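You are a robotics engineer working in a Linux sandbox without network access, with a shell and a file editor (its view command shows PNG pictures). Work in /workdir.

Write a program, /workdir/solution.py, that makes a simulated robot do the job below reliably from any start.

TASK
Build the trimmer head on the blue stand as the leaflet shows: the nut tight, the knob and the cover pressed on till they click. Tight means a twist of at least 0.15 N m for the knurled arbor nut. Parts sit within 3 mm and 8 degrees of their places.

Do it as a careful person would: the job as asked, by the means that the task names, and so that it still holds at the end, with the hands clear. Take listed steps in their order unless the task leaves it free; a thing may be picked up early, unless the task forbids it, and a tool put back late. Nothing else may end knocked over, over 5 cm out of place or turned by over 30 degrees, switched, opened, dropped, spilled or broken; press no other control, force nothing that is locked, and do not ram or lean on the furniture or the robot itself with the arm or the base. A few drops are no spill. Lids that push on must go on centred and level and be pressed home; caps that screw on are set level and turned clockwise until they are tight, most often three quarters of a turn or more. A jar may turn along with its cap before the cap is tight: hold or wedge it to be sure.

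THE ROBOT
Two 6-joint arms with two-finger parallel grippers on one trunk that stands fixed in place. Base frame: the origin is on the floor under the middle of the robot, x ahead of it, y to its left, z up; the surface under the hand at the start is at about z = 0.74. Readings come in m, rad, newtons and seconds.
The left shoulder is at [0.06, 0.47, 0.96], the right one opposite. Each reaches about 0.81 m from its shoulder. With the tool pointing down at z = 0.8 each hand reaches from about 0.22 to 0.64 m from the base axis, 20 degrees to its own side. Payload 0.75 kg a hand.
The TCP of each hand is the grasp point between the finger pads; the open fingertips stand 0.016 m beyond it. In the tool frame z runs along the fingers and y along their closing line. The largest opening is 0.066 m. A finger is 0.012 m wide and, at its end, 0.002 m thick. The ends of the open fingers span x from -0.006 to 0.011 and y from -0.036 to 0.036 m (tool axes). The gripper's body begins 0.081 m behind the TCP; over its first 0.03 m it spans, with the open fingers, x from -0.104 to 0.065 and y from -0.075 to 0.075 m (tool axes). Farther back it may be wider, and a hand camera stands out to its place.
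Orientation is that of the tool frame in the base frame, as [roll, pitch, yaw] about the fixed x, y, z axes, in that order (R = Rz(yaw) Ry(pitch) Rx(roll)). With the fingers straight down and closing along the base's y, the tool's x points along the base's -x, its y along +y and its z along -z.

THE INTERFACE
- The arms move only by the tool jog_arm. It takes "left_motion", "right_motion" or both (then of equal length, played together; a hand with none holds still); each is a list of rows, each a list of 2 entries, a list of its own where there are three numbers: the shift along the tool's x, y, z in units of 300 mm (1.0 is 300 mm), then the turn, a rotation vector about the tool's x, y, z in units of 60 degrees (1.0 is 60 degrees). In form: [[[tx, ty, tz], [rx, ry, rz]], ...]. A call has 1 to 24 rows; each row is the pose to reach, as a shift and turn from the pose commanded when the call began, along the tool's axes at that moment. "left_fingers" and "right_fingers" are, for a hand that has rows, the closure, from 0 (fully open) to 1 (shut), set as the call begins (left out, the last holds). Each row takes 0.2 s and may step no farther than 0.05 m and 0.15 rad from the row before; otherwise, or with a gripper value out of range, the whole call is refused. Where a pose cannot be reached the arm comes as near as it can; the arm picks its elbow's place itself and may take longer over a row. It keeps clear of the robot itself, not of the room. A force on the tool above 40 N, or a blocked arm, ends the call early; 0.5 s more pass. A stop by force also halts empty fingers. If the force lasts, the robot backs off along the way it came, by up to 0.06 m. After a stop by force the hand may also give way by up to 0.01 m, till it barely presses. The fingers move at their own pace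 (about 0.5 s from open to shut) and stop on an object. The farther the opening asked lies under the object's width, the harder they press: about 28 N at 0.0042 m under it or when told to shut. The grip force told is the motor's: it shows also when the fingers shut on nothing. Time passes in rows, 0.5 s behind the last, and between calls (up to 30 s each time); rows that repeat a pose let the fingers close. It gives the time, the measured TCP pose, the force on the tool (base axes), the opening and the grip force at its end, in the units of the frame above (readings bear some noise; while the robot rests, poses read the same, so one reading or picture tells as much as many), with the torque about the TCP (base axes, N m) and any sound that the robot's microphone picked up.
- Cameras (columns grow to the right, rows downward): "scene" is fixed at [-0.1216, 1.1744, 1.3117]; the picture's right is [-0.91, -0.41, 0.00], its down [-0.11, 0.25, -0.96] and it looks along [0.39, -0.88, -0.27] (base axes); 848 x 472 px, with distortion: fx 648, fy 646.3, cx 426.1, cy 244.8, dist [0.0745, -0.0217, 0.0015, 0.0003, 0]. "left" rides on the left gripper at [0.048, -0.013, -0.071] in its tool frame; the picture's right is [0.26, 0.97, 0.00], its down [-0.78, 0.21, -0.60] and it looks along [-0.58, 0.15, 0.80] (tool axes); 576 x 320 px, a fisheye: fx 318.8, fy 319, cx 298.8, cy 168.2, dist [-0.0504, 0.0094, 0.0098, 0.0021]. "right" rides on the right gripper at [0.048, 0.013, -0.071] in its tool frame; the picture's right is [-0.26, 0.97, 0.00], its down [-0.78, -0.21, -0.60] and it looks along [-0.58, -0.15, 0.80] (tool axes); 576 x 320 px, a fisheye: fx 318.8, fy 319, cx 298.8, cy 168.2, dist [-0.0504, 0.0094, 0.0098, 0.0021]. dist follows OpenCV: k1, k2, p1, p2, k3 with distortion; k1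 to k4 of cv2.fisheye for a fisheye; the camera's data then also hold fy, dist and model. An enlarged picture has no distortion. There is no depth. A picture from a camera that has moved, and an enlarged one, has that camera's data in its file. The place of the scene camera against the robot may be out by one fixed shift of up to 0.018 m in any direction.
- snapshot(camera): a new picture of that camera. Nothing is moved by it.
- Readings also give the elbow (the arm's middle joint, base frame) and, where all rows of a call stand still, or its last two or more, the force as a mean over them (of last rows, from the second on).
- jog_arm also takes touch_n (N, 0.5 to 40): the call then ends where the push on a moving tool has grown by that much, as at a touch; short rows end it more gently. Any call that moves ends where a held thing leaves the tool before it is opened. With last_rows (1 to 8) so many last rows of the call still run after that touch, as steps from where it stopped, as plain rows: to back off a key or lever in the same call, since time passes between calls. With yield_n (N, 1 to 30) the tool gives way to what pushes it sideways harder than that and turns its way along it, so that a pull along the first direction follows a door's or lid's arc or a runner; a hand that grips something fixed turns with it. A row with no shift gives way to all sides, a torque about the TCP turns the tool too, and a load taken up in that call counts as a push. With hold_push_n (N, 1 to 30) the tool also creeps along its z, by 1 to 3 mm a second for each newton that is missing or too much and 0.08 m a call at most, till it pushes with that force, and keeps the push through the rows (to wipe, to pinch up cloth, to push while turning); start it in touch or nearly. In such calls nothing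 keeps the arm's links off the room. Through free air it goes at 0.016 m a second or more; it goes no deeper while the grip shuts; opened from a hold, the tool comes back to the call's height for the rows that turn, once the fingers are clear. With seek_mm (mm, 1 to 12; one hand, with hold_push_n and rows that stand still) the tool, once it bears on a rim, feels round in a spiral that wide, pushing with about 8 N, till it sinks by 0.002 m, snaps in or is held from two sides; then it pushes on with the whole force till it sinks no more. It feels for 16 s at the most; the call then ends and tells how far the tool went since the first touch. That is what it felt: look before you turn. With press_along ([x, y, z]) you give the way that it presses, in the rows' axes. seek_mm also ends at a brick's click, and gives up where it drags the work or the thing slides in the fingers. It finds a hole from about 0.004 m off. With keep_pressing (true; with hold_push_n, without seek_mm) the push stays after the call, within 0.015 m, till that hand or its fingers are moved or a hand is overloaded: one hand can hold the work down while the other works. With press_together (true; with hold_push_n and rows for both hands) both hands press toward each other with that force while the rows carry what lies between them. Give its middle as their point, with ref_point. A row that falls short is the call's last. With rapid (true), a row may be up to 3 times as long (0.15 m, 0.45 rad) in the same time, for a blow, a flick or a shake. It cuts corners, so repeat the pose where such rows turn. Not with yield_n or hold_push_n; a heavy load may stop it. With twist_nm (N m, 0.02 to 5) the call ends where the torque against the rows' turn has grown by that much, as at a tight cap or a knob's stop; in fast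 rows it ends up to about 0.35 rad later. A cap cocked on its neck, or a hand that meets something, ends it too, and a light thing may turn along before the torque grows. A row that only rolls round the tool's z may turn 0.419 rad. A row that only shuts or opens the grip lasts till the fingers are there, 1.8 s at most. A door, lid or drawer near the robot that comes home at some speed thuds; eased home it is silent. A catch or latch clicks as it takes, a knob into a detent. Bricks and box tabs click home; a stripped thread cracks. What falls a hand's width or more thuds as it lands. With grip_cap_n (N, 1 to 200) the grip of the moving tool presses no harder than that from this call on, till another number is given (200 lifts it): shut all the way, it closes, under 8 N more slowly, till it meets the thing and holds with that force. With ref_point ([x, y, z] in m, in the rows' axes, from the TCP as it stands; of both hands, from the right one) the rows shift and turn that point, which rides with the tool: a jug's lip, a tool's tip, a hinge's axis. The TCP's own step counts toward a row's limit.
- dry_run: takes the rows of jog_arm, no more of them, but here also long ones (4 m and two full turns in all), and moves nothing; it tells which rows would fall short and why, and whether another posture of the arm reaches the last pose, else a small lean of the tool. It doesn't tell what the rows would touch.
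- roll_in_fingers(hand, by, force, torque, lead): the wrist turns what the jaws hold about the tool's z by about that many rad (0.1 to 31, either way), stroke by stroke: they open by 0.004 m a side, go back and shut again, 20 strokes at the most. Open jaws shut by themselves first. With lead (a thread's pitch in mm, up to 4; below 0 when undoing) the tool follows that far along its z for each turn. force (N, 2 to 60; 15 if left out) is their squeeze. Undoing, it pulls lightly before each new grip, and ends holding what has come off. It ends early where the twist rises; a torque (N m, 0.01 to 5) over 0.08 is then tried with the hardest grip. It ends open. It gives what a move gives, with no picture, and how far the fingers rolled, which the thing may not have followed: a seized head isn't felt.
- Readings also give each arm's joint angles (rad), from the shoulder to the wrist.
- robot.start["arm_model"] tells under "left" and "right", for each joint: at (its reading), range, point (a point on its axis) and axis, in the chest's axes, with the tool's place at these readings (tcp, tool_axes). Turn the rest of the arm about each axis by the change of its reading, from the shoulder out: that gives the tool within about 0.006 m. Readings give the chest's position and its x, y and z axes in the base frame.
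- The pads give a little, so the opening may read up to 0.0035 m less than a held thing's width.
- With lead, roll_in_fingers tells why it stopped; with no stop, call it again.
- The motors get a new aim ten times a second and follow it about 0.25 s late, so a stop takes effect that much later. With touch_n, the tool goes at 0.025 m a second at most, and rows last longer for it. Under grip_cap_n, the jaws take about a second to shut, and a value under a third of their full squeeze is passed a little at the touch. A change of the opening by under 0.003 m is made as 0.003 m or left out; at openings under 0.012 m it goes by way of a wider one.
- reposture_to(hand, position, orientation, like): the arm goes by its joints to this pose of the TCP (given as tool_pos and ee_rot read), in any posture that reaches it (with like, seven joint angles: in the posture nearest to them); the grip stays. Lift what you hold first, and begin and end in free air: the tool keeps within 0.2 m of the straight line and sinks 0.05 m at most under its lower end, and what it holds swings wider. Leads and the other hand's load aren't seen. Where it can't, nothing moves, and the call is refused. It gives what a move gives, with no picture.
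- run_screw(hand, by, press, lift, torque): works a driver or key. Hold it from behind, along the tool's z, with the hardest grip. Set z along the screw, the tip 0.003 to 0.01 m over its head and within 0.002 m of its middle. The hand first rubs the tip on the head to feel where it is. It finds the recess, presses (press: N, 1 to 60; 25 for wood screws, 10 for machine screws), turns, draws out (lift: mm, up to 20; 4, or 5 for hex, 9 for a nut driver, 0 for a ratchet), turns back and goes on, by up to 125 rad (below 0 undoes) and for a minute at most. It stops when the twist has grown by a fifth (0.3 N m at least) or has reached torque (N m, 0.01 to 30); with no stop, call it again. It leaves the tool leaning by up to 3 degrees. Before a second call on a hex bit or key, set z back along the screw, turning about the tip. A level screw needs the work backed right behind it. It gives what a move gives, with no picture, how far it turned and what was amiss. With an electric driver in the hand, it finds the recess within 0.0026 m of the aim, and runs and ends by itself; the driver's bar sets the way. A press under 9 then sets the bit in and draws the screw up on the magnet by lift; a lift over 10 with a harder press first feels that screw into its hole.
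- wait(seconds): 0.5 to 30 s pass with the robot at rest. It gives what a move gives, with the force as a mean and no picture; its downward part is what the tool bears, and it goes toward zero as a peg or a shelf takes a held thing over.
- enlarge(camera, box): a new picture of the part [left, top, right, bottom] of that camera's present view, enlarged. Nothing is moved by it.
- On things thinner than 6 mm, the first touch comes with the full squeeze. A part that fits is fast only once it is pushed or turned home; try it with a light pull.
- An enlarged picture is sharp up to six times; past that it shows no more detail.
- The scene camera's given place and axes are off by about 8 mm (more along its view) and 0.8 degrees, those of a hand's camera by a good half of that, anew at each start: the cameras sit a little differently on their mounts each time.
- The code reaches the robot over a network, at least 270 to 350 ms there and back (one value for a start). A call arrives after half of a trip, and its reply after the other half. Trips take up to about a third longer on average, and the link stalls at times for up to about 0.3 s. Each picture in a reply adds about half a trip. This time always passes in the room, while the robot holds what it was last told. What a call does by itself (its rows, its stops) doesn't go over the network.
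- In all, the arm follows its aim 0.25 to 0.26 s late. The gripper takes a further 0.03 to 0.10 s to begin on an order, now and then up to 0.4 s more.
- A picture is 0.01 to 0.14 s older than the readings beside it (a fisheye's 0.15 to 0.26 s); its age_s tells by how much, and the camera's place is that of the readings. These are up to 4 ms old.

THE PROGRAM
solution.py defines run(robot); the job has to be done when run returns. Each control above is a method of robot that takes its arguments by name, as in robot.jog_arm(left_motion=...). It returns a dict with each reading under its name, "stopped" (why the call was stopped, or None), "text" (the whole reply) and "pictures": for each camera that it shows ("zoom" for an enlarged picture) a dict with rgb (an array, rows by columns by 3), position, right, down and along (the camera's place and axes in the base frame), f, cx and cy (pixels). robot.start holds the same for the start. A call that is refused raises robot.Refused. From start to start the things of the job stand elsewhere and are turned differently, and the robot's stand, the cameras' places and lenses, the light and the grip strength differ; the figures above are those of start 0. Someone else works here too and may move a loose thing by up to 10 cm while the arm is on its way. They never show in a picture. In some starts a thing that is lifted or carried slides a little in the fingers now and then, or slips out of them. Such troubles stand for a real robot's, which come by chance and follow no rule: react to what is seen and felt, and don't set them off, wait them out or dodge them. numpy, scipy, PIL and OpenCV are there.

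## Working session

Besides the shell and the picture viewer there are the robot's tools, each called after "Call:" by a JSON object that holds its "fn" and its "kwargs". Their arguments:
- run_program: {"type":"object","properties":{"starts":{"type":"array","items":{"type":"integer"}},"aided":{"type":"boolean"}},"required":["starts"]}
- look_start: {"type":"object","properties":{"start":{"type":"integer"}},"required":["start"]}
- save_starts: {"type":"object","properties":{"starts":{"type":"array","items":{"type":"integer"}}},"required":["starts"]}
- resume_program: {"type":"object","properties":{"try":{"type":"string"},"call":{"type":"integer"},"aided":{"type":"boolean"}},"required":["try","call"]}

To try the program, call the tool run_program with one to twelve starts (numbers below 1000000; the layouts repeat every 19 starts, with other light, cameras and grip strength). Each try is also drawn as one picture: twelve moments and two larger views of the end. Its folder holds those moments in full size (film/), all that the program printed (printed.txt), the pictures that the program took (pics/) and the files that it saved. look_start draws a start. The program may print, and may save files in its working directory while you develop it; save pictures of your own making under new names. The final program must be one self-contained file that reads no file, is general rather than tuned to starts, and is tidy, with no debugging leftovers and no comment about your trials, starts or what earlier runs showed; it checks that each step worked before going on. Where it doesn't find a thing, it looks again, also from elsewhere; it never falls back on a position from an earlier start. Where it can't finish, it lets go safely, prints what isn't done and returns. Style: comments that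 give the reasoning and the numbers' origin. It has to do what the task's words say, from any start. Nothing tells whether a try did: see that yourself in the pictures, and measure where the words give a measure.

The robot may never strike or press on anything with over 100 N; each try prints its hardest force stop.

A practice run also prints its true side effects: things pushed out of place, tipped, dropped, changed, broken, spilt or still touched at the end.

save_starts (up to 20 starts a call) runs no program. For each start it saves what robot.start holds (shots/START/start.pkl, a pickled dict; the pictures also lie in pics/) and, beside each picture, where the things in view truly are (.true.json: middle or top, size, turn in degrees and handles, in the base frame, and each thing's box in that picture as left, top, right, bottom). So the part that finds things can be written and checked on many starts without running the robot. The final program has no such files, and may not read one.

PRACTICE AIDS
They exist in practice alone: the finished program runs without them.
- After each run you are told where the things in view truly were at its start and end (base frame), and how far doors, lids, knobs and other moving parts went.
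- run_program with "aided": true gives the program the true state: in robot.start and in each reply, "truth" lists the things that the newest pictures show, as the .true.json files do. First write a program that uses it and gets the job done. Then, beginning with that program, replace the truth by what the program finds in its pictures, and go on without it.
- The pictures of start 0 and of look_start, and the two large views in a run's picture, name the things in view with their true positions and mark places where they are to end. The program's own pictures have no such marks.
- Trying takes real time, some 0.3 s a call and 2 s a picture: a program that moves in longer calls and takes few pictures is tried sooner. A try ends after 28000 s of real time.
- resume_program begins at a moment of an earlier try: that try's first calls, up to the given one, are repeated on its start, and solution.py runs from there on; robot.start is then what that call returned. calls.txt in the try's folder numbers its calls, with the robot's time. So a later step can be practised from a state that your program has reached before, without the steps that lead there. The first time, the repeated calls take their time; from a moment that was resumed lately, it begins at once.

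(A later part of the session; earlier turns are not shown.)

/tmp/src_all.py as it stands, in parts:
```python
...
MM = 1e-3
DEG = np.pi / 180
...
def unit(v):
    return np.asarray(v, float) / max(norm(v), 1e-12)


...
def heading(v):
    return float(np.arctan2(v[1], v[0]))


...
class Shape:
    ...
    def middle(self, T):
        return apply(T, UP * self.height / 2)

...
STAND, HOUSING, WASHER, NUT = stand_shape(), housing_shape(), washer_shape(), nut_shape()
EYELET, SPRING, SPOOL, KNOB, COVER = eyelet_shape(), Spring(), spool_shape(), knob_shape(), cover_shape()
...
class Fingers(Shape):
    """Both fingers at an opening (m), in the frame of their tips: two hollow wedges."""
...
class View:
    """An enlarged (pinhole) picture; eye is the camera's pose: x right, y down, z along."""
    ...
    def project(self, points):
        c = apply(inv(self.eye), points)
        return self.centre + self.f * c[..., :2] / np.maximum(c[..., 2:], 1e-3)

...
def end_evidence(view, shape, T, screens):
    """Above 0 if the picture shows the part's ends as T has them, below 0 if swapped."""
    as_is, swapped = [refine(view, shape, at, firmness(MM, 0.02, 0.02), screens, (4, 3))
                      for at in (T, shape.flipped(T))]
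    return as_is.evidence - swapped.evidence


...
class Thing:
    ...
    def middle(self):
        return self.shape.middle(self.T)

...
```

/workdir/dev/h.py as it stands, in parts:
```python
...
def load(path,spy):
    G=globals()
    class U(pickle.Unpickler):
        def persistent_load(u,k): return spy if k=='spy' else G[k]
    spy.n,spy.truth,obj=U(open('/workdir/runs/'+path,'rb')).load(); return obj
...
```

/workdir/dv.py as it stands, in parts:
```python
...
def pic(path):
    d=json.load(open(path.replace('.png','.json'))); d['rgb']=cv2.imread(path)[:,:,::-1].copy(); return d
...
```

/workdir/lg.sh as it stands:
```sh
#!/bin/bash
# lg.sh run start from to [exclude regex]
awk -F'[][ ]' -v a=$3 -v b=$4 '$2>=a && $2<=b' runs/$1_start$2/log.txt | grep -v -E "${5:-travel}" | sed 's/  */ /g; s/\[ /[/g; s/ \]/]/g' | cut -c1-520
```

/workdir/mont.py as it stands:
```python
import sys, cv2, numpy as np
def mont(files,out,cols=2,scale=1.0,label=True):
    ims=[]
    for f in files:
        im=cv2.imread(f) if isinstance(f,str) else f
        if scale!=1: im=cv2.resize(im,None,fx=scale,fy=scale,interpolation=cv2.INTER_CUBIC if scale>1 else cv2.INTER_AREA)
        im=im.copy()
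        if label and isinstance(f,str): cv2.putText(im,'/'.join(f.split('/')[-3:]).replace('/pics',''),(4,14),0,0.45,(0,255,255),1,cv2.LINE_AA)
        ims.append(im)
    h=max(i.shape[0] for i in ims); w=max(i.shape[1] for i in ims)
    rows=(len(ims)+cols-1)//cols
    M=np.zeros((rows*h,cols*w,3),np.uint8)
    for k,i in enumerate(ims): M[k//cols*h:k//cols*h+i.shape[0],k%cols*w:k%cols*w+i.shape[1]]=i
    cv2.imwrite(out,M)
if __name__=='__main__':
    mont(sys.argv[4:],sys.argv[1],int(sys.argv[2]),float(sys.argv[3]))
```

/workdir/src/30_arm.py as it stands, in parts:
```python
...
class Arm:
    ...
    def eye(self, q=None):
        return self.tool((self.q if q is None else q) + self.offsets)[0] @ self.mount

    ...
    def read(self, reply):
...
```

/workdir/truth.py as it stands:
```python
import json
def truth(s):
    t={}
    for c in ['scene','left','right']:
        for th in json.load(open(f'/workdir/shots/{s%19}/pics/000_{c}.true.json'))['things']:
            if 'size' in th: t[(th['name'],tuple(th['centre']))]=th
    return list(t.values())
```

```bash
cd /workdir && for s in 0 3; do echo == $s; grep -n -E "spo" runs/030_start$s/log.txt | grep '##' | head -3; done; grep -E "lower|##|held|member|see" runs/030_start0/log.txt | sed 's/  */ /g; s/\[ /[/g; s/ \]/]/g' | awk '/## spr/{f=1} f' | head -34 | cut -c1-420
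```

```text
== 0
454:[688 1544] ## spo:r20/43
467:[724 1635] ## !724 spool stops 6 mm above its seat!
478:[746 1679] ## spo:l10/52
== 3
467:[641 1283] ## spo:r20/53
480:[673 1360] ## !673 spool stops 9 mm above its seat!
488:[692 1407] ## !692 spool stops 3 mm above its seat!
[650 1464] ## spr:r20/39
[652 1469] see r spr0.65/222 d [-0.5 0.3 0.8 -0. -0.1 -3.] err [-2.6 -4.9 1.3] tilt 0/0 yaw 119/82
[663 1496] lower |[1.6 1. 25.1] F1 |[0.4 0.1 22.3] F1 |[0.8 0.5 18.9] F2 |[0.3 0.2 15.4] F2 |[0.5 0.1 12.4] F1 |[1. 0.7 7.4] F2 |[-0.6 0.3 4.] F1 |[0.6 -0. 1.] F1 |[1.3 0.2 0.5] F2
[666 1500] held spr0.60/222 d [0. 0.2 0.2 1.7 -0.2 4.8] w 25.5 err [-2.6 -5.2 0.6] tilt 0/1 yaw 114/82
[666 1500] ## >20/55
[668 1505] see r sta0.73/258 d [0.4 0.5 0.2 -0. 0. -0.9] err [1.1 -6.6 -0.6] tilt 0/0 yaw -3/-2
[670 1508] held spr0.63/218 d [0.1 -0. 0.2 1.4 -0.1 4.3] w 25.5 err [1.3 -7. 0.3] tilt 0/0 yaw 69/41
[672 1510] held spr0.65/221 d [0. 0.1 0.1 1.5 0.1 4.2] w 25.5 err [1.9 -6.5 0.4] tilt 0/0 yaw 69/45
[680 1531] lower |[-0.2 -0.9 20.1] F2 |[-1.8 -1.6 16.4] F1 |[-0.3 -0.4 14.2] F1 |[-0.9 0. 11.5] F2 |[-0.8 -0.8 9.] F2 |[-0.3 -1.3 2.8] F0 |[-0.4 -0.2 1.] F2 |[0.6 0.7 0.4] F5
[685 1539] see r sta0.78/591 d [-0.1 -0.2 -0.3 -0.1 -0. 0.] err [1. -6.7 -1.] tilt 0/0 yaw -3/-2
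[686 1539] see r spr0.71/150 d [-0.2 1.1 0.4 0.2 -0. -0.9] err [0.7 -6.7 -0.3] tilt 0/0 yaw 72/50
[688 1544] see r spo0.79/451 d [-0. -0.4 0.1 -0. -0. -0.] err [-4.1 -7.3 0.6] tilt 0/0 yaw -0/46
[688 1544] ## spo:r20/43
[690 1548] see r spo0.85/385 d [0.4 -0.3 -0.3 0.1 -0. -0.] err [-3.7 -7.6 0.3] tilt 0/0 yaw -0/46
[702 1578] lower |[-0.4 0.4 29.5] F2 |[0.3 0.3 26.7] F2 |[0.5 1.6 24.5] F2 |[-0.1 -0.1 20.4] F1 |[-0.5 0.1 17.2] F1 |[-0.2 0.1 11.9] F1 |[-0.1 0.1 6.8] F2 |[0.4 0.6 4.6] F2 |[-0.4 -0.8 1.1] F1 |[0.5 0.1 -0.3] F2
[705 1582] held spo0.77/343 d [-0.6 -0.2 0.4 -0. -0.1 0.] w 36.6 err [-3. -8.4 1.] tilt 1/1 yaw 0/46
[705 1582] ## >20/55
[707 1587] see r sta0.76/427 d [-0.1 -0.8 -0.1 -0. 0. -0.1] err [0.8 -7.5 -1.] tilt 0/0 yaw -3/-2
[709 1590] held spo0.75/344 d [0. 0. -0. -0. 0. 0.] w 36.6 err [1.1 -6.5 0.] tilt 0/0 yaw 59/105
[723 1634] lower |[-0.2 -0.3 35.5] F-1 |[-0.6 -1.2 31.5] F0 |[-0.8 -0.7 29.1] F0 |[-0.3 -1.2 26.6] F0 |[-0. -1. 22.9] F-1 |[-0.1 1.1 21.1] F3 |[0.8 2. 20.9] F6 |[0.7 1. 17.1] F2* |[1.4 1.8 16.7] F4 |[-0.9 1.7 13.3] F3* |[0.9 2.3 12.9] F3 |[-0.2 -1.1 7.] F1* |[1.9 0.8 6.1] F3 |[1.6 1.2 5.8] F4
[724 1635] ## !724 spool stops 6 mm above its seat!
[725 1635] held spo0.77/341 d [0.8 -0. -0.4 0. 1.4 0.] w 36.3 err [1.1 -6.4 -0.5] tilt 1/1 yaw 59/105
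[725 1635] ## >21/54
[727 1639] see r sta0.77/436 d [0.2 0.6 -0.4 0. 0. 0.] err [1.1 -7. -1.4] tilt 0/0 yaw -3/-2
[729 1642] held spo0.76/342 d [0. 0. -0. -0. 0. 0.] w 36.3 err [2. -6.6 -0.2] tilt 0/0 yaw 59/106
[740 1671] lower |[0.2 -0.1 37.4] F-1 |[-0.7 -1. 33.5] F-0 |[-0.3 -0.1 31.1] F1 |[0.2 -0.2 27.4] F0 |[-0.9 -0.5 24.3] F-0 |[0.6 -0.3 22.] F1 |[-0.3 -0.7 14.3] F0 |[-0.1 1.1 10.6] F1 |[-0.6 -1.9 3.3] F1 |[0.6 -0.1 1.8] F2 |[-1.4 -1.4 -2.8] F0
[745 1679] see r sta0.82/539 d [-0. 0.3 0.7 -0. -0.1 -0.] err [1. -6.6 -0.7] tilt 0/0 yaw -3/-2
[746 1679] see r spo0.79/292 d [-2.8 -2.4 -5.1 0.2 -0. 0.] err [1.1 -7. -0.5] tilt 0/4 yaw 59/106
[746 1679] ## spo:l10/52
[751 1697] see l spo0.81/365 d [0.3 -1. 1.5 0. 0. -0.] err [1.4 -7.9 1.] tilt 0/4 yaw 59/106
[760 1719] lower |[-0.5 1.4 27.2] F1 |[0. 0.1 23.2] F0 |[0.1 0.9 19.8] F2 |[-0.8 1.2 15.3] F1 |[0.2 1.5 9.2] F1 |[-0.6 1. 3.6] F1 |[-0.1 0.8 -0.2] F1
[763 1723] held spo0.78/384 d [0.9 1.8 1. -3. 0.4 0.5] w 36.6 err [1.6 -7.7 -0.3] tilt 3/3 yaw 59/106
[763 1723] ## >10/52
[765 1726] see l sta0.74/325 d [-0.1 -0.3 0.5 0.1 0. 1.1] err [0.9 -6.9 -0.2] tilt 0/0 yaw -2/-2
```

```bash
cd /workdir && ./lg.sh 030 15 173 270 'travel|grip' | sed 's/np.float64//g' | cut -c1-130 | head -70
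```

```text
[173 386] see l nut0.84/142 d [-0.5 0.5 1.7 -0. 0. 0.] err [0.5 4.6 1.7] tilt 0/0 yaw -76/6
[173 386] ## T9.0
[175 389] see l sta0.73/430 d [0.4 -0.1 0.4 -0. 0. 0.] err [1.4 4. 0.2] tilt 0/0 yaw 1/-180
[183 408] lower |[-0.4 0.7 19.2] F0 |[0.8 -0. 14.5] F1 |[0.3 0.3 11.8] F1 |[-0.8 1.8 6.6] F1 |[-0.8 2.3 2.2] F2 |[0.7 -0.3 -0.7] F
[184 411] roll -2.7 q -2.70 True [1. -1.1 0.6] M [1. 5. -3.] w 31.7
[186 416] roll 2.7 q 2.70 True [0.3 -2. 4.1] M [-8. 3. 5.] w 18.9
[188 418] stroke 0.06 ((5.406611092711335), False) [(49.0, 0.795), (-1.0, 0.791), (-180.0, 0.766)]
[189 422] roll -2.7 q -2.70 True [0.1 -0.4 -0.3] M [-4. -6. -8.] w 27.8
[191 430] roll 2.7 q 2.70 True [-0.3 -0.5 2.6] M [2. 8. 9.] w 18.6
[193 431] stroke 0.06 ((5.4060457240966695), False) [(102.0, 0.795), (-1.0, 0.791), (-180.0, 0.766)]
[194 436] roll -2.7 q -2.70 True [0.9 -0.7 -0.5] M [2. 0. -8.] w 28.5
[196 442] roll 2.7 q 2.70 True [0.1 -0.5 -0.1] M [-14. 8. 6.] w 18.9
[198 443] stroke 0.06 ((5.4057207213997325), False) [(158.0, 0.794), (-1.0, 0.791), (-180.0, 0.766)]
[199 447] roll -2.7 q -2.70 True [-0.5 0. -1.4] M [-1. -9. -6.] w 27.8
[201 454] roll 2.7 q 2.70 True [-0.5 -0.1 -1.6] M [-32. 10. 7.] w 19.2
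[203 455] stroke 0.06 ((5.401966765852178), False) [(-156.0, 0.792), (-1.0, 0.791), (-180.0, 0.766)]
[204 460] roll -2.7 q -2.70 True [0.7 -0.5 2.4] M [-6. -3. -5.] w 28.2
[206 466] roll 2.7 q 2.69 True [0.3 -0.3 2.5] M [-35. 6. 11.] w 18.6
[208 468] stroke 0.06 ((5.400104748513371), False) [(-109.0, 0.791), (0.0, 0.791), (-180.0, 0.766)]
[209 472] roll -2.7 q -2.70 True [1. -1. -0.3] M [-3. -1. -7.] w 27.8
[211 478] roll 2.7 q 2.70 True [0.1 -0.2 -0.3] M [-34. 7. 6.] w 18.9
[213 480] stroke 0.06 ((5.40547371876497), False) [(-51.0, 0.79), (0.0, 0.791), (-180.0, 0.766)]
[214 484] roll -2.7 q -2.70 True [-0. -0.3 2.5] M [0. -9. -7.] w 27.8
[216 492] roll 2.7 q 2.70 True [0. -0.2 3.2] M [-11. -1. 9.] w 19.2
[218 494] stroke 0.06 ((5.400790077688832), False) [(-7.0, 0.789), (0.0, 0.791), (-180.0, 0.766)]
[219 497] roll -1.2 q -1.26 True [-0.8 0.7 -1.4] M [4. 6. -9.] w 28.2
[221 502] roll 1.2 q 1.25 True [-0.3 0.1 -1.4] M [-32. -47. 13.] w 19.2
[223 504] stroke 0.06 ((2.5040513598452856), False) [(-145.0, 0.788), (0.0, 0.791), (-180.0, 0.766)]
[224 507] roll -1.2 q -1.25 True [1.3 -2.5 0.9] M [0. -10. -8.] w 28.2
[226 512] roll 1.2 q 1.24 True [-0.6 -1.4 1.2] M [-40. -39. 9.] w 19.2
[228 514] stroke 0.06 ((2.5065017874132742), False) [(66.0, 0.787), (0.0, 0.791), (-180.0, 0.766)]
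[229 516] roll -1.2 q -1.25 True [0.6 -0.8 -1.] M [1. 8. -3.] w 28.2
[231 522] roll 1.2 q 1.25 True [-0.4 -2. 3.1] M [-19. -32. 12.] w 19.2
[233 524] stroke 0.06 ((2.504708621490111), False) [(-84.0, 0.787), (0.0, 0.791), (-180.0, 0.766)]
[234 526] roll -0.8 q -0.80 True [0.7 -1.4 0.2] M [-7. 3. -4.] w 28.2
[236 530] roll 0.8 q 0.80 True [-0.2 -1.4 0.7] M [-11. -61. 11.] w 18.9
[238 532] stroke 0.15 ((1.6069872244851566), False) [(-178.0, 0.786), (0.0, 0.791), (-180.0, 0.766)]
[239 534] roll -0.8 q -0.80 True [0.5 -1.3 3.9] M [-5. 0. -5.] w 28.2
[241 538] roll 0.8 q 0.79 True [0.2 -1. 4.9] M [-4. -45. 11.] w 18.6
[243 540] stroke 0.2 ((1.5974092558000743), False) [(93.0, 0.786), (0.0, 0.791), (-180.0, 0.766)]
[244 542] roll -0.8 q -0.81 True [0.1 0.3 -0.1] M [-5. 6. -6.] w 28.8
[246 546] STOP/HEARD stopped in row 6 (left hand): the torque grew by the amount asked; the commanded pose is now the measured one
[246 546] roll 0.8 q 0.69 False [0.1 -0.9 1.9] M [-18. -25. -9.] w 18.9
[248 548] stroke 0.25 ((1.4887719627460514), True) [(73.0, 0.786), (0.0, 0.791), (-180.0, 0.766)]
[249 550] roll -0.8 q -0.81 True [-1.3 0.3 -0.5] M [-6. -6. -7.] w 28.2
[251 554] STOP/HEARD stopped in row 5 (left hand): the torque grew by the amount asked; the commanded pose is now the measured one
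[251 554] roll 0.8 q 0.15 False [-0.2 -0.1 0.3] M [-10. 16. -17.] w 18.6
[253 556] stroke 0.15 ((0.9500608846882631), True) [(72.0, 0.786), (0.0, 0.791), (-180.0, 0.766)]
[254 558] roll -0.8 q -0.81 True [-0.4 -0.3 2.3] M [-4. -3. -6.] w 28.5
[256 561] STOP/HEARD stopped in row 2 (left hand): the torque grew by the amount asked; the commanded pose is now the measured one
[256 561] roll 0.8 q -0.72 False [-0. -0.4 2.8] M [-39. 12. -16.] w 19.5
[258 562] stroke 0.1 ((0.0815963135204868), True) [(85.0, 0.786), (0.0, 0.791), (-180.0, 0.766)]
[259 565] roll -0.8 q -0.81 True [-0.7 1.2 -1.5] M [-8. 1. -8.] w 27.5
[261 568] STOP/HEARD stopped in row 3 (left hand): the torque grew by the amount asked; the commanded pose is now the measured one
[261 568] roll 0.8 q -0.45 False [-0.3 0.2 -1.7] M [-36. 31. -29.] w 19.8
[263 570] stroke 0.05 ((0.3590782526651013), True) [(73.0, 0.786), (0.0, 0.791), (-180.0, 0.766)]
[267 576] see l sta0.74/697 d [0.1 -1.1 -0.4 0. 0.1 0.1] err [0.6 3.9 -0.2] tilt 0/0 yaw 1/-180
[268 576] see l nut0.78/144 d [-0.6 0.5 1.4 0. -0.1 -0.] err [-0. 4.3 1.5] tilt 0/0 yaw -76/73
[268 576] MOUNTED nut [0. 0. 47.] tilt 0.0 yaw -76.8
[270 580] see l eye0.78/185 d [0.2 -0.4 0. -0. 0. 0.] err [-0.9 3.7 -0.4] tilt 0/0 yaw 107/-73
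[270 580] ## eye:l0/42
```

```bash
cd /workdir && ls runs/030_start15 | grep -v '^o_' ; cat runs/030_start9/printed.txt | cut -c1-1500; grep -E "##|travel|held|see|lower" runs/030_start9/log.txt | sed 's/  */ /g; s/\[ /[/g; s/ \]/]/g' | awk '/## hou/{f=1} f' | head -30 | cut -c1-330
```

```text
calls.txt
film
film.png
log.txt
pics
printed.txt
solution.py
Not done: eyelet, eyelet, spring, spool, knob, cover. Last trouble: the eyelet lies otherwise than it seemed to
 hou:l40/49 >40/55 !115 left arm does not reach [ 0.4 -0.2  0.8]! _39/53 hou:r0/48 !149 housing slipped out of the fingers! hou:r0/48 >0/46+ was:l0/48 _1/52 was:r0/52 >1/43+ nut:r20/56 >19/50 T9.0+ eye:l45/58F !401 fingers met something on their way to th! eye:l45/58F _43/53 eye:r45/54F !455 fingers met something on their way to th! eye:r45/53F !471 fingers met something on their way to th! eye:l45/54E !483 fingers met something on their way to th! eye:l40/55E !495 fingers met something on their way to th! eye:l30/55F !507 fingers met something on their way to th! eye:l30/56E _28/48 eye:l30/47F !535 eyelet lies otherwise than it seemed to! eye:l40/53E _54/51 eye:r60/56 !573 eyelet lies otherwise than it seemed to! T=1408 n=575 cpu=129
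[97 255] ## hou:l40/49
[98 261] travel l [498.3 157.5 810.8] miss [-0.1 -0.3 -1.4] drift [-3. -3. -1. 1. 2. -0.]
[99 261] see l hou0.77/353 d [2.3 -1.9 1.4 -0.2 -0.3 0.5] err [1.8 -4.7 -0.8] tilt 0/0 yaw 77/-103
[101 265] travel l [526.6 166.9 799.3] miss [-0.2 4.8 -3.3] drift [0. -3. -1. 0. 3. 1.]
[108 282] lower |[-1.1 -0.2 16.] F-1 |[-0.9 -0.4 14.] F1 |[-0.7 0.6 11.8] F2 |[-0.7 -0.2 8.] F1 |[-0.9 0.8 5.2] F2 |[-0.7 0.5 2.1] F1 |[-0.3 -0.2 -0.8] F2
[111 285] held hou0.41/196 hou0.48/221 d [-1.8 0.5 1.4 1.9 1. 0.2] w 4.0 err [3.1 -2.4 -1.6] tilt 1/1 yaw 76/-101
[111 285] ## >40/55
[112 292] travel l [293.6 -164.8 841.2] miss [-4.4 0.5 -2.5] drift [-2. -5. -3. -1. 3. 1.]
[113 292] see l sta0.61/370 sta0.64/354 sta0.71/364 d [0.2 -3.7 4.8 -0.3 0.4 124.8] err [-3. -6.4 4.4] tilt 0/0 yaw 145/-34
[114 296] travel l [390. -160.9 833.] miss [5.2 3.8 -3.] drift [2. -7. -2. 0. 2. -0.]
[115 296] held hou0.34/228 hou0.68/218 d [0.3 -0.3 -0.7 -5.6 -1.2 -6.7] w 4.0 err [-4.2 -2.7 -1.5] tilt 1/1 yaw -26/149
[115 296] ## !115 left arm does not reach [0.4 -0.2 0.8]!
[115 296] travel l [389.5 -169. 832.6] miss [5.8 11.9 -2.6] drift [2. -7. -2. 0. 2. -0.]
[116 296] held hou0.69/214 hou0.69/214 d [0.1 -0.1 -0. -0.1 0.1 -0.3] w 4.0 err [-3.3 -2.7 -1.6] tilt 1/1 yaw -25/149
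[116 296] ## _39/53
[117 302] travel l [306. -67.9 781.5] miss [1.2 -0.7 1.2] drift [2. -7. -2. 1. 0. -0.]
[118 302] held hou0.64/214 hou0.64/214 d [0.1 -0.2 -0.1 -0.1 0. -0.4] w 4.0 err [-3.6 -3.3 -0.9] tilt 0/0 yaw -60/114
[128 327] lower |[1.4 -0.3 11.7] F1 |[0.7 -0.2 9.8] F0 |[1.5 0.1 8.4] F1 |[0.3 0.5 6.9] F1 |[0.8 0.1 5.2] F-0 |[1.1 0.6 3.5] F1 |[0.8 0.4 2.3] F1 |[1.1 -0.1 1.3] F1 |[0.2 1.6 -0.6] F2 |[1.1 -0.7 -0.5] F3
[132 338] travel l [310. 470. 1030.] miss [1.1 0.4 -0.4] drift [3. -7. -1. 3. -1. -2.]
[134 345] travel r [230. -84.4 870.] miss [-2.6 -0.6 -1.2] drift [0. -0. 2. -0. 0. 3.]
[135 345] see r hou0.58/514 hou0.42/521 hou0.73/515 d [2.1 1.1 0.2 0.2 -0.2 172.9] err [-0.9 -2.6 -0.3] tilt 0/0 yaw 113/115
[135 345] ## hou:r0/48
[136 349] travel r [312.4 -62.9 811.8] miss [0.6 -2.7 -2.1] drift [2. -2. 2. 1. -0. 3.]
[137 349] see r hou0.76/288 d [-0.1 1. 0.4 0. 0. -0.2] err [-1. -1.5 0.1] tilt 0/0 yaw 113/115
[139 353] travel r [312.3 -62.1 791.2] miss [-2.7 0.8 -1.1] drift [-1. -2. 1. 0. -0. 3.]
[147 373] lower |[0. 0.3 22.3] F0 |[-0.4 0.3 19.] F2 |[0.4 0.3 15.7] F1 |[-1.2 -0.3 12.3] F2 |[-0.2 0. 8.9] F1 |[0.7 -0.3 5.5] F2 |[-0.1 0.2 2.9] F1 |[-0.7 0.5 -0.6] F1
[149 377] STOP/HEARD stopped in row 5 (right hand): the held thing left the tool; the commanded pose is now the measured one []
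[149 377] ## !149 housing slipped out of the fingers!
[151 382] travel r [205.2 -83.5 1002.2] miss [0.9 0.2 8.] drift [-3. 2. 2. 1. -0. 3.]
[154 387] travel r [238.1 -79.5 870.] miss [3.9 0.1 6.3] drift [1. 6. 1. 2. 1. 4.]
```

```bash
cd /workdir && grep -l -i "Mz\| M " runs/01*/printed.txt runs/02*/printed.txt | head -20; sed -n 1,100p dev/p.py | grep -n -i "def " ; for s in 0 3 9; do echo == $s; grep -E "roll|stroke" runs/030_start$s/log.txt | grep -v "roll -" | sed 's/np.float64//g; s/  */ /g; s/\[ /[/g' | paste - - | sed -E 's/\[[0-9]+ [0-9]+\] //g; s/\(\([0-9.]+\), //; s/, \([-0-9.]+, 0.79[0-9]?\), \(.*//' | tail -9 | cut -c1-140; done
```

```text
runs/013_start10/printed.txt
runs/014_start10/printed.txt
runs/015_start10/printed.txt
runs/016_start10/printed.txt
runs/017_start10/printed.txt
runs/018_start10/printed.txt
runs/025_start10/printed.txt
runs/026_start10/printed.txt
runs/027_start22/printed.txt
runs/027_start27/printed.txt
2:def grasp_pose(phi,lean,c,depth):
4:def pick(a,shape,i,Gf,opening,cap=200):
18:def st(spy,*names):
20:def level(T): return shift(*T[:3,3])@spin(heading(T[:,0]))
21:def place(a,shape,H,seat,entry,built,step=.003,point=(0,0,0),extra=.003,off=(0,0)):
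23:    def goal(B):
40:def round_grasp(a,c,depth,lean=0,turn=0):
42:def extra_text(r):
44:def feed(a,T,p,depth,sway,turns=1):
60:def quiet(): return contextlib.redirect_stdout(io.StringIO())
61:def place2(a,shape,H,S,entry,point=(0,0,0),short=.001):
73:def spot(a,shape,i=0,screens=()):
75:def centred(a,q,xy):
81:def screw(a,B,lookat):
83:    def roll(to,dz,**k):
96:def push(a,steps,d=.004):
== 0
stroke 0.06 True) [(137.0, 0.786)
stroke 0.06 True) [(144.0, 0.786)
stroke 0.06 True) [(130.0, 0.786)
stroke 0.15 True) [(150.0, 0.786)
stroke 0.2 True) [(131.0, 0.786)
stroke 0.25 False) [(131.0, 0.786)
stroke 0.15 True) [(152.0, 0.786)
stroke 0.1 True) [(131.0, 0.786)
stroke 0.05 True) [(131.0, 0.786)
== 3
stroke 0.06 True) [(-141.0, 0.786)
stroke 0.06 True) [(-127.0, 0.786)
stroke 0.06 True) [(-124.0, 0.786)
stroke 0.15 True) [(-156.0, 0.786)
stroke 0.2 False) [(-156.0, 0.786)
stroke 0.25 False) [(-160.0, 0.786)
stroke 0.15 True) [(-160.0, 0.786)
stroke 0.1 True) [(-160.0, 0.786)
stroke 0.05 True) [(-160.0, 0.786)
== 9
roll 2.7 q 2.70 True [-0.1 -0.3 -1.3] M [5. -26. 11.] w 18.9	stroke 0.06 False) [(164.0, 0.788)
roll 2.7 q 2.70 True [-0. 0.4 -0.8] M [5. -29. 8.] w 18.5	stroke 0.06 False) [(-147.0, 0.787)
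roll 2.7 q 2.70 False [-0.1 0.2 0.1] M [8. -21. 0.] w 18.5	stroke 0.06 True) [(-90.0, 0.786)
roll 0.8 q 0.80 True [-0.4 0.2 1.1] M [-5. -3. 13.] w 18.5	stroke 0.15 False) [(-102.0, 0.786)
roll 0.8 q -0.57 False [-0.5 0.2 1.1] M [1. -19. -5.] w 18.5	stroke 0.2 True) [(-82.0, 0.786)
roll 0.8 q 0.07 False [-4.3 -4.5 1.5] M [4. -1. -18.] w 18.2	stroke 0.25 True) [(-103.0, 0.786)
roll 0.8 q -0.57 False [-0.3 1.1 1.3] M [1. 8. -12.] w 18.7	stroke 0.15 True) [(-103.0, 0.786)
roll 0.8 q -0.59 False [-0.8 -7.5 1. ] M [5. -3. -29.] w 17.9	stroke 0.1 True) [(-103.0, 0.786)
roll 0.8 q -0.65 False [-0.1 3.5 0.8] M [5. 8. -19.] w 18.6	stroke 0.05 True) [(-102.0, 0.786)
```

```bash
cd /workdir && ./lg.sh 030 9 385 575 'travel|grip|fits' | cut -c1-260 | sed -E 's/\|\[[-0-9. ]+ ([-0-9.]+)\]/\1/g'
```

```text
[385 889] stroke 0.05 (np.float64(0.16268027425783171), True) [(-102.0, 0.786), (148.0, 0.791), (-34.0, 0.766)]
[389 896] see r sta0.68/697 d [0.7 0.1 -0.3 -0. -0. 0.3] err [-3.2 -2.9 -0.6] tilt 0/0 yaw 145/-34
[390 896] see r nut0.71/143 d [-0.7 -0.1 1.5 0. 0. 0.] err [-3.9 -3. 1.2] tilt 0/0 yaw -171/-102
[390 896] MOUNTED nut [0. 0. 47.] tilt 0.0 yaw 44.0
[392 900] see r eye0.68/222 d [-0.1 -0.3 -0.4 0. 0. -0.1] err [-1.1 -4.8 -0.1] tilt 90/90 yaw -106/70
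[392 900] ## eye:l45/58F
[397 922] see l eye0.65/203 d [0.9 1.4 -0.7 -0. -0. 1.2] err [-0.1 -3.3 -0.8] tilt 90/90 yaw -126/70
[401 931] lower 11. F0 10.5 F1
[401 931] ## !401 fingers met something on their way to th!
[406 949] see r eye0.68/230 d [-1.3 -1.4 0.4 -0. 0. -1.2] err [-1.5 -4.9 -0.4] tilt 90/90 yaw -93/70
[406 949] ## eye:l45/58F
[412 972] see l eye0.62/206 eye0.58/164 eye0.62/205 d [1.1 1.4 -0.5 -0. -0. 1.1] err [-0.3 -3.2 -0.9] tilt 90/90 yaw -135/70
[422 1000] lower 11. F-1 9. F2 6.5 F2 4.5 F0 2.7 F3 0.9 F3 -0.1 F2 -1.4 F2
[425 1004] held eye0.77/173 d [0.7 0.1 0.3 0.2 -0. -0.1] w 17.2 err [-0.4 -3.1 -1.1] tilt 90/90 yaw -49/-172
[425 1004] ## _43/53
[427 1008] held eye0.77/170 d [0.1 -0. -0. -0. 0.1 -0.] w 17.2 err [-1.9 -5.8 -2.1] tilt 90/91 yaw -152/55
[440 1041] lower 15. F-1 14.1 F1 11.6 F1 9.8 F3 8.7 F2 7. F1 4.8 F1 4. F2 3. F2 1.5 F2 0.2 F2 -1.7 F2 -1.9 F2
[445 1050] see l eye0.82/214 d [1.2 3.1 0.5 -0.3 -0.5 0.2] err [-0.9 -2.3 -1.3] tilt 90/90 yaw -39/106
[445 1050] ## eye:r45/54F
[450 1069] see r eye0.76/199 d [-0. -0.5 1.9 0.1 -0. -0.9] err [-1.1 -2.8 0.6] tilt 90/90 yaw -106/106
[455 1081] lower 12.7 F0 12.6 F-2 12.7 F2
[455 1081] ## !455 fingers met something on their way to th!
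[460 1096] see l eye0.80/220 d [-0.1 0.5 -1.9 -0.1 0. 0.8] err [-1.1 -2.2 -1.3] tilt 90/90 yaw -28/106
[460 1096] ## eye:r45/53F
[466 1117] see r eye0.76/200 d [0.3 -0.6 1.8 0.1 -0. -0.9] err [-1. -2.9 0.5] tilt 90/90 yaw -99/106
[471 1128] lower 13.9 F-1 12.7 F1 12.2 F2
[471 1128] ## !471 fingers met something on their way to th!
[476 1144] see l eye0.82/220 d [-0.2 0.6 -1.9 -0.1 0. 0.9] err [-1. -2.2 -1.3] tilt 90/90 yaw -29/106
[476 1144] ## eye:l45/54E
[478 1153] see l eye0.77/182 d [2.1 -1.8 1.7 -0. -0.1 0.5] err [1.2 -4.1 0.4] tilt 90/90 yaw 173/106
[483 1164] lower 8.6 F-1 5.2 F2 4.6 F2
[483 1164] ## !483 fingers met something on their way to th!
[486 1170] see l eye0.83/228 d [-2.4 2. -2.1 0. 0.1 -0.5] err [-1.3 -2.1 -1.6] tilt 90/90 yaw -32/106
[486 1170] ## eye:l40/55E
[488 1182] see l eye0.87/188 d [0.7 -1.3 -0.1 -0. -0.1 0.5] err [-0.5 -3.4 -1.7] tilt 90/90 yaw -179/106
[495 1198] lower 11.2 F-0 7.8 F3 6.9 F2 4.2 F2 3.7 F2
[495 1198] ## !495 fingers met something on their way to th!
[499 1207] see l eye0.82/222 d [-0.4 0.9 -0.1 -0. 0.1 -0.5] err [-1. -2.5 -1.8] tilt 90/90 yaw 53/106
[499 1207] ## eye:l30/55F
[501 1216] see l eye0.80/208 d [-0.8 -1.7 -0.3 -0.1 -0. -0.3] err [-1.9 -4.2 -2.1] tilt 90/90 yaw 90/106
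[507 1230] lower 9.6 F-1 7.3 F2 5.1 F1 4.6 F2
[507 1230] ## !507 fingers met something on their way to th!
[510 1235] see l eye0.81/217 d [1.2 1.7 0.4 0.1 0. 0.2] err [-0.6 -2.6 -1.8] tilt 90/90 yaw 15/106
[510 1235] ## eye:l30/56E
[512 1246] see l eye0.81/153 d [-0.6 -0.6 -0.1 0. 0. 0.2] err [-1.2 -3.2 -1.9] tilt 90/90 yaw -3/106
[521 1267] lower 11.1 F0 8.3 F2 5.9 F2 3.1 F2 1.6 F2 0.6 F1 -0.1 F2
[524 1271] held eye0.74/111 d [-0.8 -0.1 0.6 0.2 1.3 -0.5] w 19.1 err [-1.3 -3.4 -2.9] tilt 90/90 yaw -170/172
[524 1271] ## _28/48
[526 1276] held eye0.72/112 d [-0.1 0. -0.1 -0.1 -1.6 -0.] w 19.1 err [0.2 -4.8 -2.4] tilt 89/89 yaw 110/-67
[528 1281] lower 14.8 F-2 14.1 F2
[533 1289] see l eye0.71/215 d [1.3 -0.2 -14.3 2.2 0.9 3.6] err [1.5 -4.6 -0.3] tilt 90/90 yaw -8/-176
[533 1289] ## eye:l30/47F
[535 1298] see l eye0.63/148 eye0.76/155 d [19.6 3.3 -1. 0. -0. 179.7] err [1.1 -2.4 -1.4] tilt 90/90 yaw -132/-176
[535 1298] ## !535 eyelet lies otherwise than it seemed to!
[537 1303] see l eye0.76/205 d [0.4 -2.5 1.5 -0. 0. 0.3] err [1.5 -5. 0.1] tilt 90/90 yaw -10/-176
[537 1303] ## eye:l40/53E
[539 1312] see l eye0.82/198 d [-2.2 2.1 -1.3 0.1 -0. 0.1] err [-0.7 -2.8 -1.2] tilt 90/90 yaw -101/-176
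[550 1338] lower 15.6 F1 12.4 F1 9.7 F1 7.3 F3 4.9 F1 3.4 F2 1.4 F1 -0. F2 -0.9 F1
[553 1341] held eye0.65/121 eye0.65/124 d [-1.2 -0.1 -0. 1.1 3.2 0.5] w 19.2 err [-0.5 -3.5 -1.1] tilt 89/90 yaw -71/-4
[553 1341] ## _54/51
[555 1348] held eye0.64/123 eye0.75/129 d [-0.5 0.3 1. -1.4 -1.8 -0.7] w 19.2 err [-3.1 -6. -1.4] tilt 91/90 yaw 77/-102
[563 1368] lower 12.7 F-1 11. F3 7.8 F2 6.6 F2 4.4 F2 2.7 F3 -0.3 F1 -1.1 F1
[571 1388] see r eye0.71/189 d [2.2 1.4 0.5 0.9 -0.2 -0.7] err [-0.3 -3.9 -0.6] tilt 90/90 yaw 74/-104
[571 1388] ## eye:r60/56
[573 1394] see r eye0.62/130 eye0.71/176 eye0.56/182 d [-17.6 5. 1.2 48.5 173.3 0.3] err [1.4 -4.4 0.6] tilt 90/90 yaw 74/-104
[573 1394] ## !573 eyelet lies otherwise than it seemed to!
```

```bash
cd /workdir && python3 -c "
import json,glob
f=glob.glob('shots/9/pics/*scene*.true.json')[0]
d=json.load(open(f))
d=d if isinstance(d,list) else d.get('things',d)
print([t for t in d if 'eyelet' in t['name']])
"; cat dv.py | head -40; ls runs/030_start9/pics | head -3; ls runs/030_start9/pics | wc -l
```

```text
[{'name': 'line eyelet', 'centre': [0.534, -0.049, 0.745], 'size': [0.01, 0.018, 0.02], 'yaw': 70.0, 'tilt': 90, 'foot_top_z': [0.74, 0.75], 'box': [387, 339, 394, 344]}, {'name': 'line eyelet', 'centre': [0.357, -0.027, 0.75], 'size': [0.01, 0.018, 0.02], 'yaw': 76.0, 'tilt': 0, 'foot_top_z': [0.74, 0.76]}]
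"""dev helpers"""
import glob,json,pickle,cv2,numpy as np,sys,time
np.set_printoptions(precision=4,suppress=True,linewidth=170)
from mont import mont
from truth import truth
def load_src(upto='99'):
    g={}
    src=''.join(open(f).read() for f in sorted(glob.glob('/workdir/src/*.py')) if f.split('/')[-1][:2]<=upto)
    open('/tmp/src_all.py','w').write(src)
    exec(compile(src,'/tmp/src_all.py','exec'),g); return g
globals().update({k:v for k,v in load_src().items() if not k.startswith('__')})
def pic(path):
    d=json.load(open(path.replace('.png','.json'))); d['rgb']=cv2.imread(path)[:,:,::-1].copy(); return d
def eye_of(d):
    return pose(Rotation.from_matrix(np.array([d['right'],d['down'],d['along']]).T).as_matrix(),d['position'])
def view(run,n):
    d=pic(glob.glob(f'/workdir/runs/{run}*/pics/{n:03d}_zoom.png')[0]); return View(d,eye_of(d))
def draw(v,items,scale=1,text='',gain=1):
    im=cv2.resize(np.clip(v.rgb[:,:,::-1].astype(float)*gain,0,255).astype(np.uint8),None,fx=scale,fy=scale,interpolation=cv2.INTER_CUBIC)
    for it in items:
        sh,T=it[:2]; sc=it[2] if len(it)>2 else ()
        P,D=seen_edges(v,sh,T,sc)
        if not len(P): continue
        uv,n=outline(v,T,P,D); o,c=v.crossings(uv,n,3); ok=(c*np.exp(-.5*(o/1.3)**2)).max(1)>.4
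        for p,k in zip(uv,ok): cv2.circle(im,tuple(np.round(((p+.5)*scale-.5)*8).astype(int)),10,(0,255,0) if k else (0,0,255),-1,cv2.LINE_AA,3)
    cv2.putText(im,text,(4,16),0,.5,(0,255,255),1,cv2.LINE_AA)
    return im
def shape_fit(make,par,obs,free=None,rounds=(6,4,3,3),screens=None):
    """obs: list of [view,T]; fits dimensions and poses together"""
    from scipy.optimize import least_squares
    par=dict(par); free=free or list(par)
    for reach in rounds:
        sh=make(**par); data=[]
        for i,ob in enumerate(obs):
            v,T=ob[:2]; sc=ob[2] if len(ob)>2 else ()
            T=ob[1]=refine(v,sh,T,firmness(.02,.2,.2 if sh.fold else 1e-3,T[:3,2]),sc,(reach,3)).T
            eye=apply(inv(T),v.eye[:3,3])/MM; P,D=sh.edges(eye); Pv,_=seen_edges(v,sh,T,sc)
            idx=np.array([np.abs(P*MM-p).sum(1).argmin() for p in Pv])
            uv,n=outline(v,T,P[idx]*MM,D[idx]); o,c=v.crossings(uv,n,reach)
            like=c*np.exp(-.5*(o/(reach/2))**2); k=like.argmax(1); r=np.arange(len(k))
000_left.json
000_left.png
000_right.json
244
```

```bash
cd /workdir && cat >> dv.py <<'E'
SH={s.name:s for s in (STAND,HOUSING,WASHER,NUT,EYELET,SPRING,SPOOL,KNOB,COVER)}
def oview(run,n):
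    """view, pose, screens of overlay n of a run folder like 030_start9"""
    o=pickle.load(open(f'/workdir/runs/{run}/o_{n:04d}.pkl','rb'))
    d=pic(f'/workdir/runs/{run}/pics/{o["pic"]:03d}_zoom.png'); assert abs(d['f']-o['f'])<1,(d['f'],o['f'])
    sc=[(SH[s] if isinstance(s,str) else Fingers(2*s*MM),t) for s,t in o['sc']]
    return View(d,o['eye']),o['T'],sc
E
cat > t15.py <<'E'
from dv import *
ims=[]
for n in 392,397,406,412,425,427,445,450,460,466,476,478,486,488,499,501,510,512,524,526,533,535,537,539,553,555,571,573:
    v,T,sc=oview('030_start9',n)
    e=end_evidence(v,EYELET,T,sc)
    print(n,'%.1f'%e,'z head %.0f'%(heading(T[:,2])/DEG),'view.z %.2f'%(unit(v.eye[:3,3]-T[:3,3])@T[:3,2]),end=' | ')
    if n in(533,535,537,539,571,573):
        c=v.project(EYELET.middle(T)).astype(int); im=v.rgb[:,:,::-1]; im=cv2.copyMakeBorder(im,150,150,150,150,0)[c[1]:c[1]+300,c[0]:c[0]+300].copy()
        b=(v.project(T[:3,3])-c+150).astype(int); cv2.circle(im,tuple(b.tolist()),3,(0,0,255),-1); cv2.putText(im,str(n),(4,16),0,.6,(0,255,255),1); ims.append(im)
cv2.imwrite('v/a.png',np.vstack([np.hstack(ims[:3]),np.hstack(ims[3:])]))
E
python3 t15.py
```

```text
Traceback (most recent call last):
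  File "/workdir/t15.py", line 4, in <module>
    v,T,sc=oview('030_start9',n)
           ~~~~~^^^^^^^^^^^^^^^^
  File "/workdir/dv.py", line 117, in oview
    d=pic(f'/workdir/runs/{run}/pics/{o["pic"]:03d}_zoom.png'); assert abs(d['f']-o['f'])<1,(d['f'],o['f'])
  File "/workdir/dv.py", line 13, in pic
    d=json.load(open(path.replace('.png','.json'))); d['rgb']=cv2.imread(path)[:,:,::-1].copy(); return d
                ~~~~^^^^^^^^^^^^^^^^^^^^^^^^^^^^^^
FileNotFoundError: [Errno 2] No such file or directory: '/workdir/runs/030_start9/pics/092_zoom.json'
```

View /workdir/v/a.png

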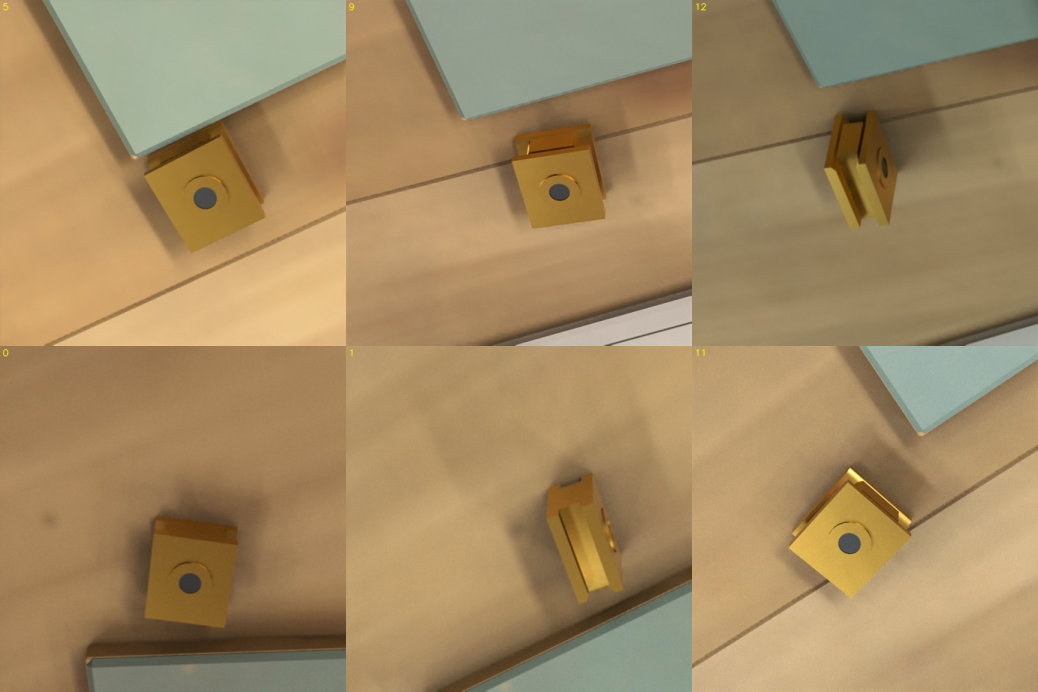

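```bash
cd /workdir && ls runs/030_start9/pics | grep png | tr '\n' ' ' | sed 's/_zoom.png//g; s/.png//g' | cut -c1-900; du -sh runs; df -h /workdir | tail -1
```

```text
000_left 000_right 000_scene 005 007_left 008 009 012 015 017 020 022 025 031 033 036 038 041 043 046 051_left 053_left 056_left 060_right 063_right 065_right 069 074 077 079 083 088 091 093 099 105 108 110 113 115 117 120 123 126 139 142 144 145 147 167 169 187_right 189 191 193 215 217 219 237 238 242 245 256 259 274 276 289 291 293 306 307 312 318 331 335 337 351 352 355 371_right 377_right 382_right 387_right 393_right 398_right 403_right 408_right 414_right 419_right 424_right 429_right 434_right 438 439 441 447 456 463 476 478 497 503 513 519 530 532 540 542 554 556 565 567 580 582 589 591 593 595 610 612 629 631 
1.1G	runs
/dev/vda        252G  2.5G   79G   4% /
```

```bash
cd /workdir && python3 - <<'E'
s=open('dv.py').read()
s=s.replace("""d=pic(f'/workdir/runs/{run}/pics/{o["pic"]:03d}_zoom.png')""","""d=pic(sorted(glob.glob(f'/workdir/runs/{run}/pics/*.png'),key=lambda f:int(f.split('/')[-1].split('_')[0]))[2+o['pic']])""")
open('dv.py','w').write(s)
E
python3 t15.py
```

```text
392 12.7 z head -22 view.z -0.30 | 397 22.7 z head -21 view.z -0.89 | 406 14.1 z head -22 view.z -0.32 | 412 20.9 z head -21 view.z -0.90 | 425 33.3 z head -21 view.z -0.94 | 427 26.2 z head -90 view.z -0.94 | 445 5.7 z head -90 view.z -0.24 | 450 33.1 z head -91 view.z 0.81 | 460 5.8 z head -90 view.z -0.24 | 466 32.0 z head -91 view.z 0.82 | 476 13.2 z head -90 view.z -0.24 | 478 -0.2 z head -89 view.z 0.13 | 486 15.3 z head -90 view.z -0.25 | 488 5.6 z head -89 view.z -0.01 | 499 15.8 z head -90 view.z -0.25 | 501 32.6 z head -90 view.z -0.74 | 510 12.7 z head -90 view.z -0.25 | 512 3.6 z head -89 view.z -0.01 |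 524 5.5 z head -89 view.z -0.04 | 526 2.3 z head -0 view.z -0.04 | 533 13.2 z head 4 view.z -0.25 | 535 -2.2 z head 3 view.z 0.22 | 537 -19.2 z head -177 view.z 0.39 | 539 1.7 z head -176 view.z 0.14 | 553 2.2 z head -176 view.z 0.21 | 555 2.4 z head 167 view.z 0.19 | 571 -23.4 z head 164 view.z 0.35 | 573 33.8 z head -15 view.z -0.95 | 
```

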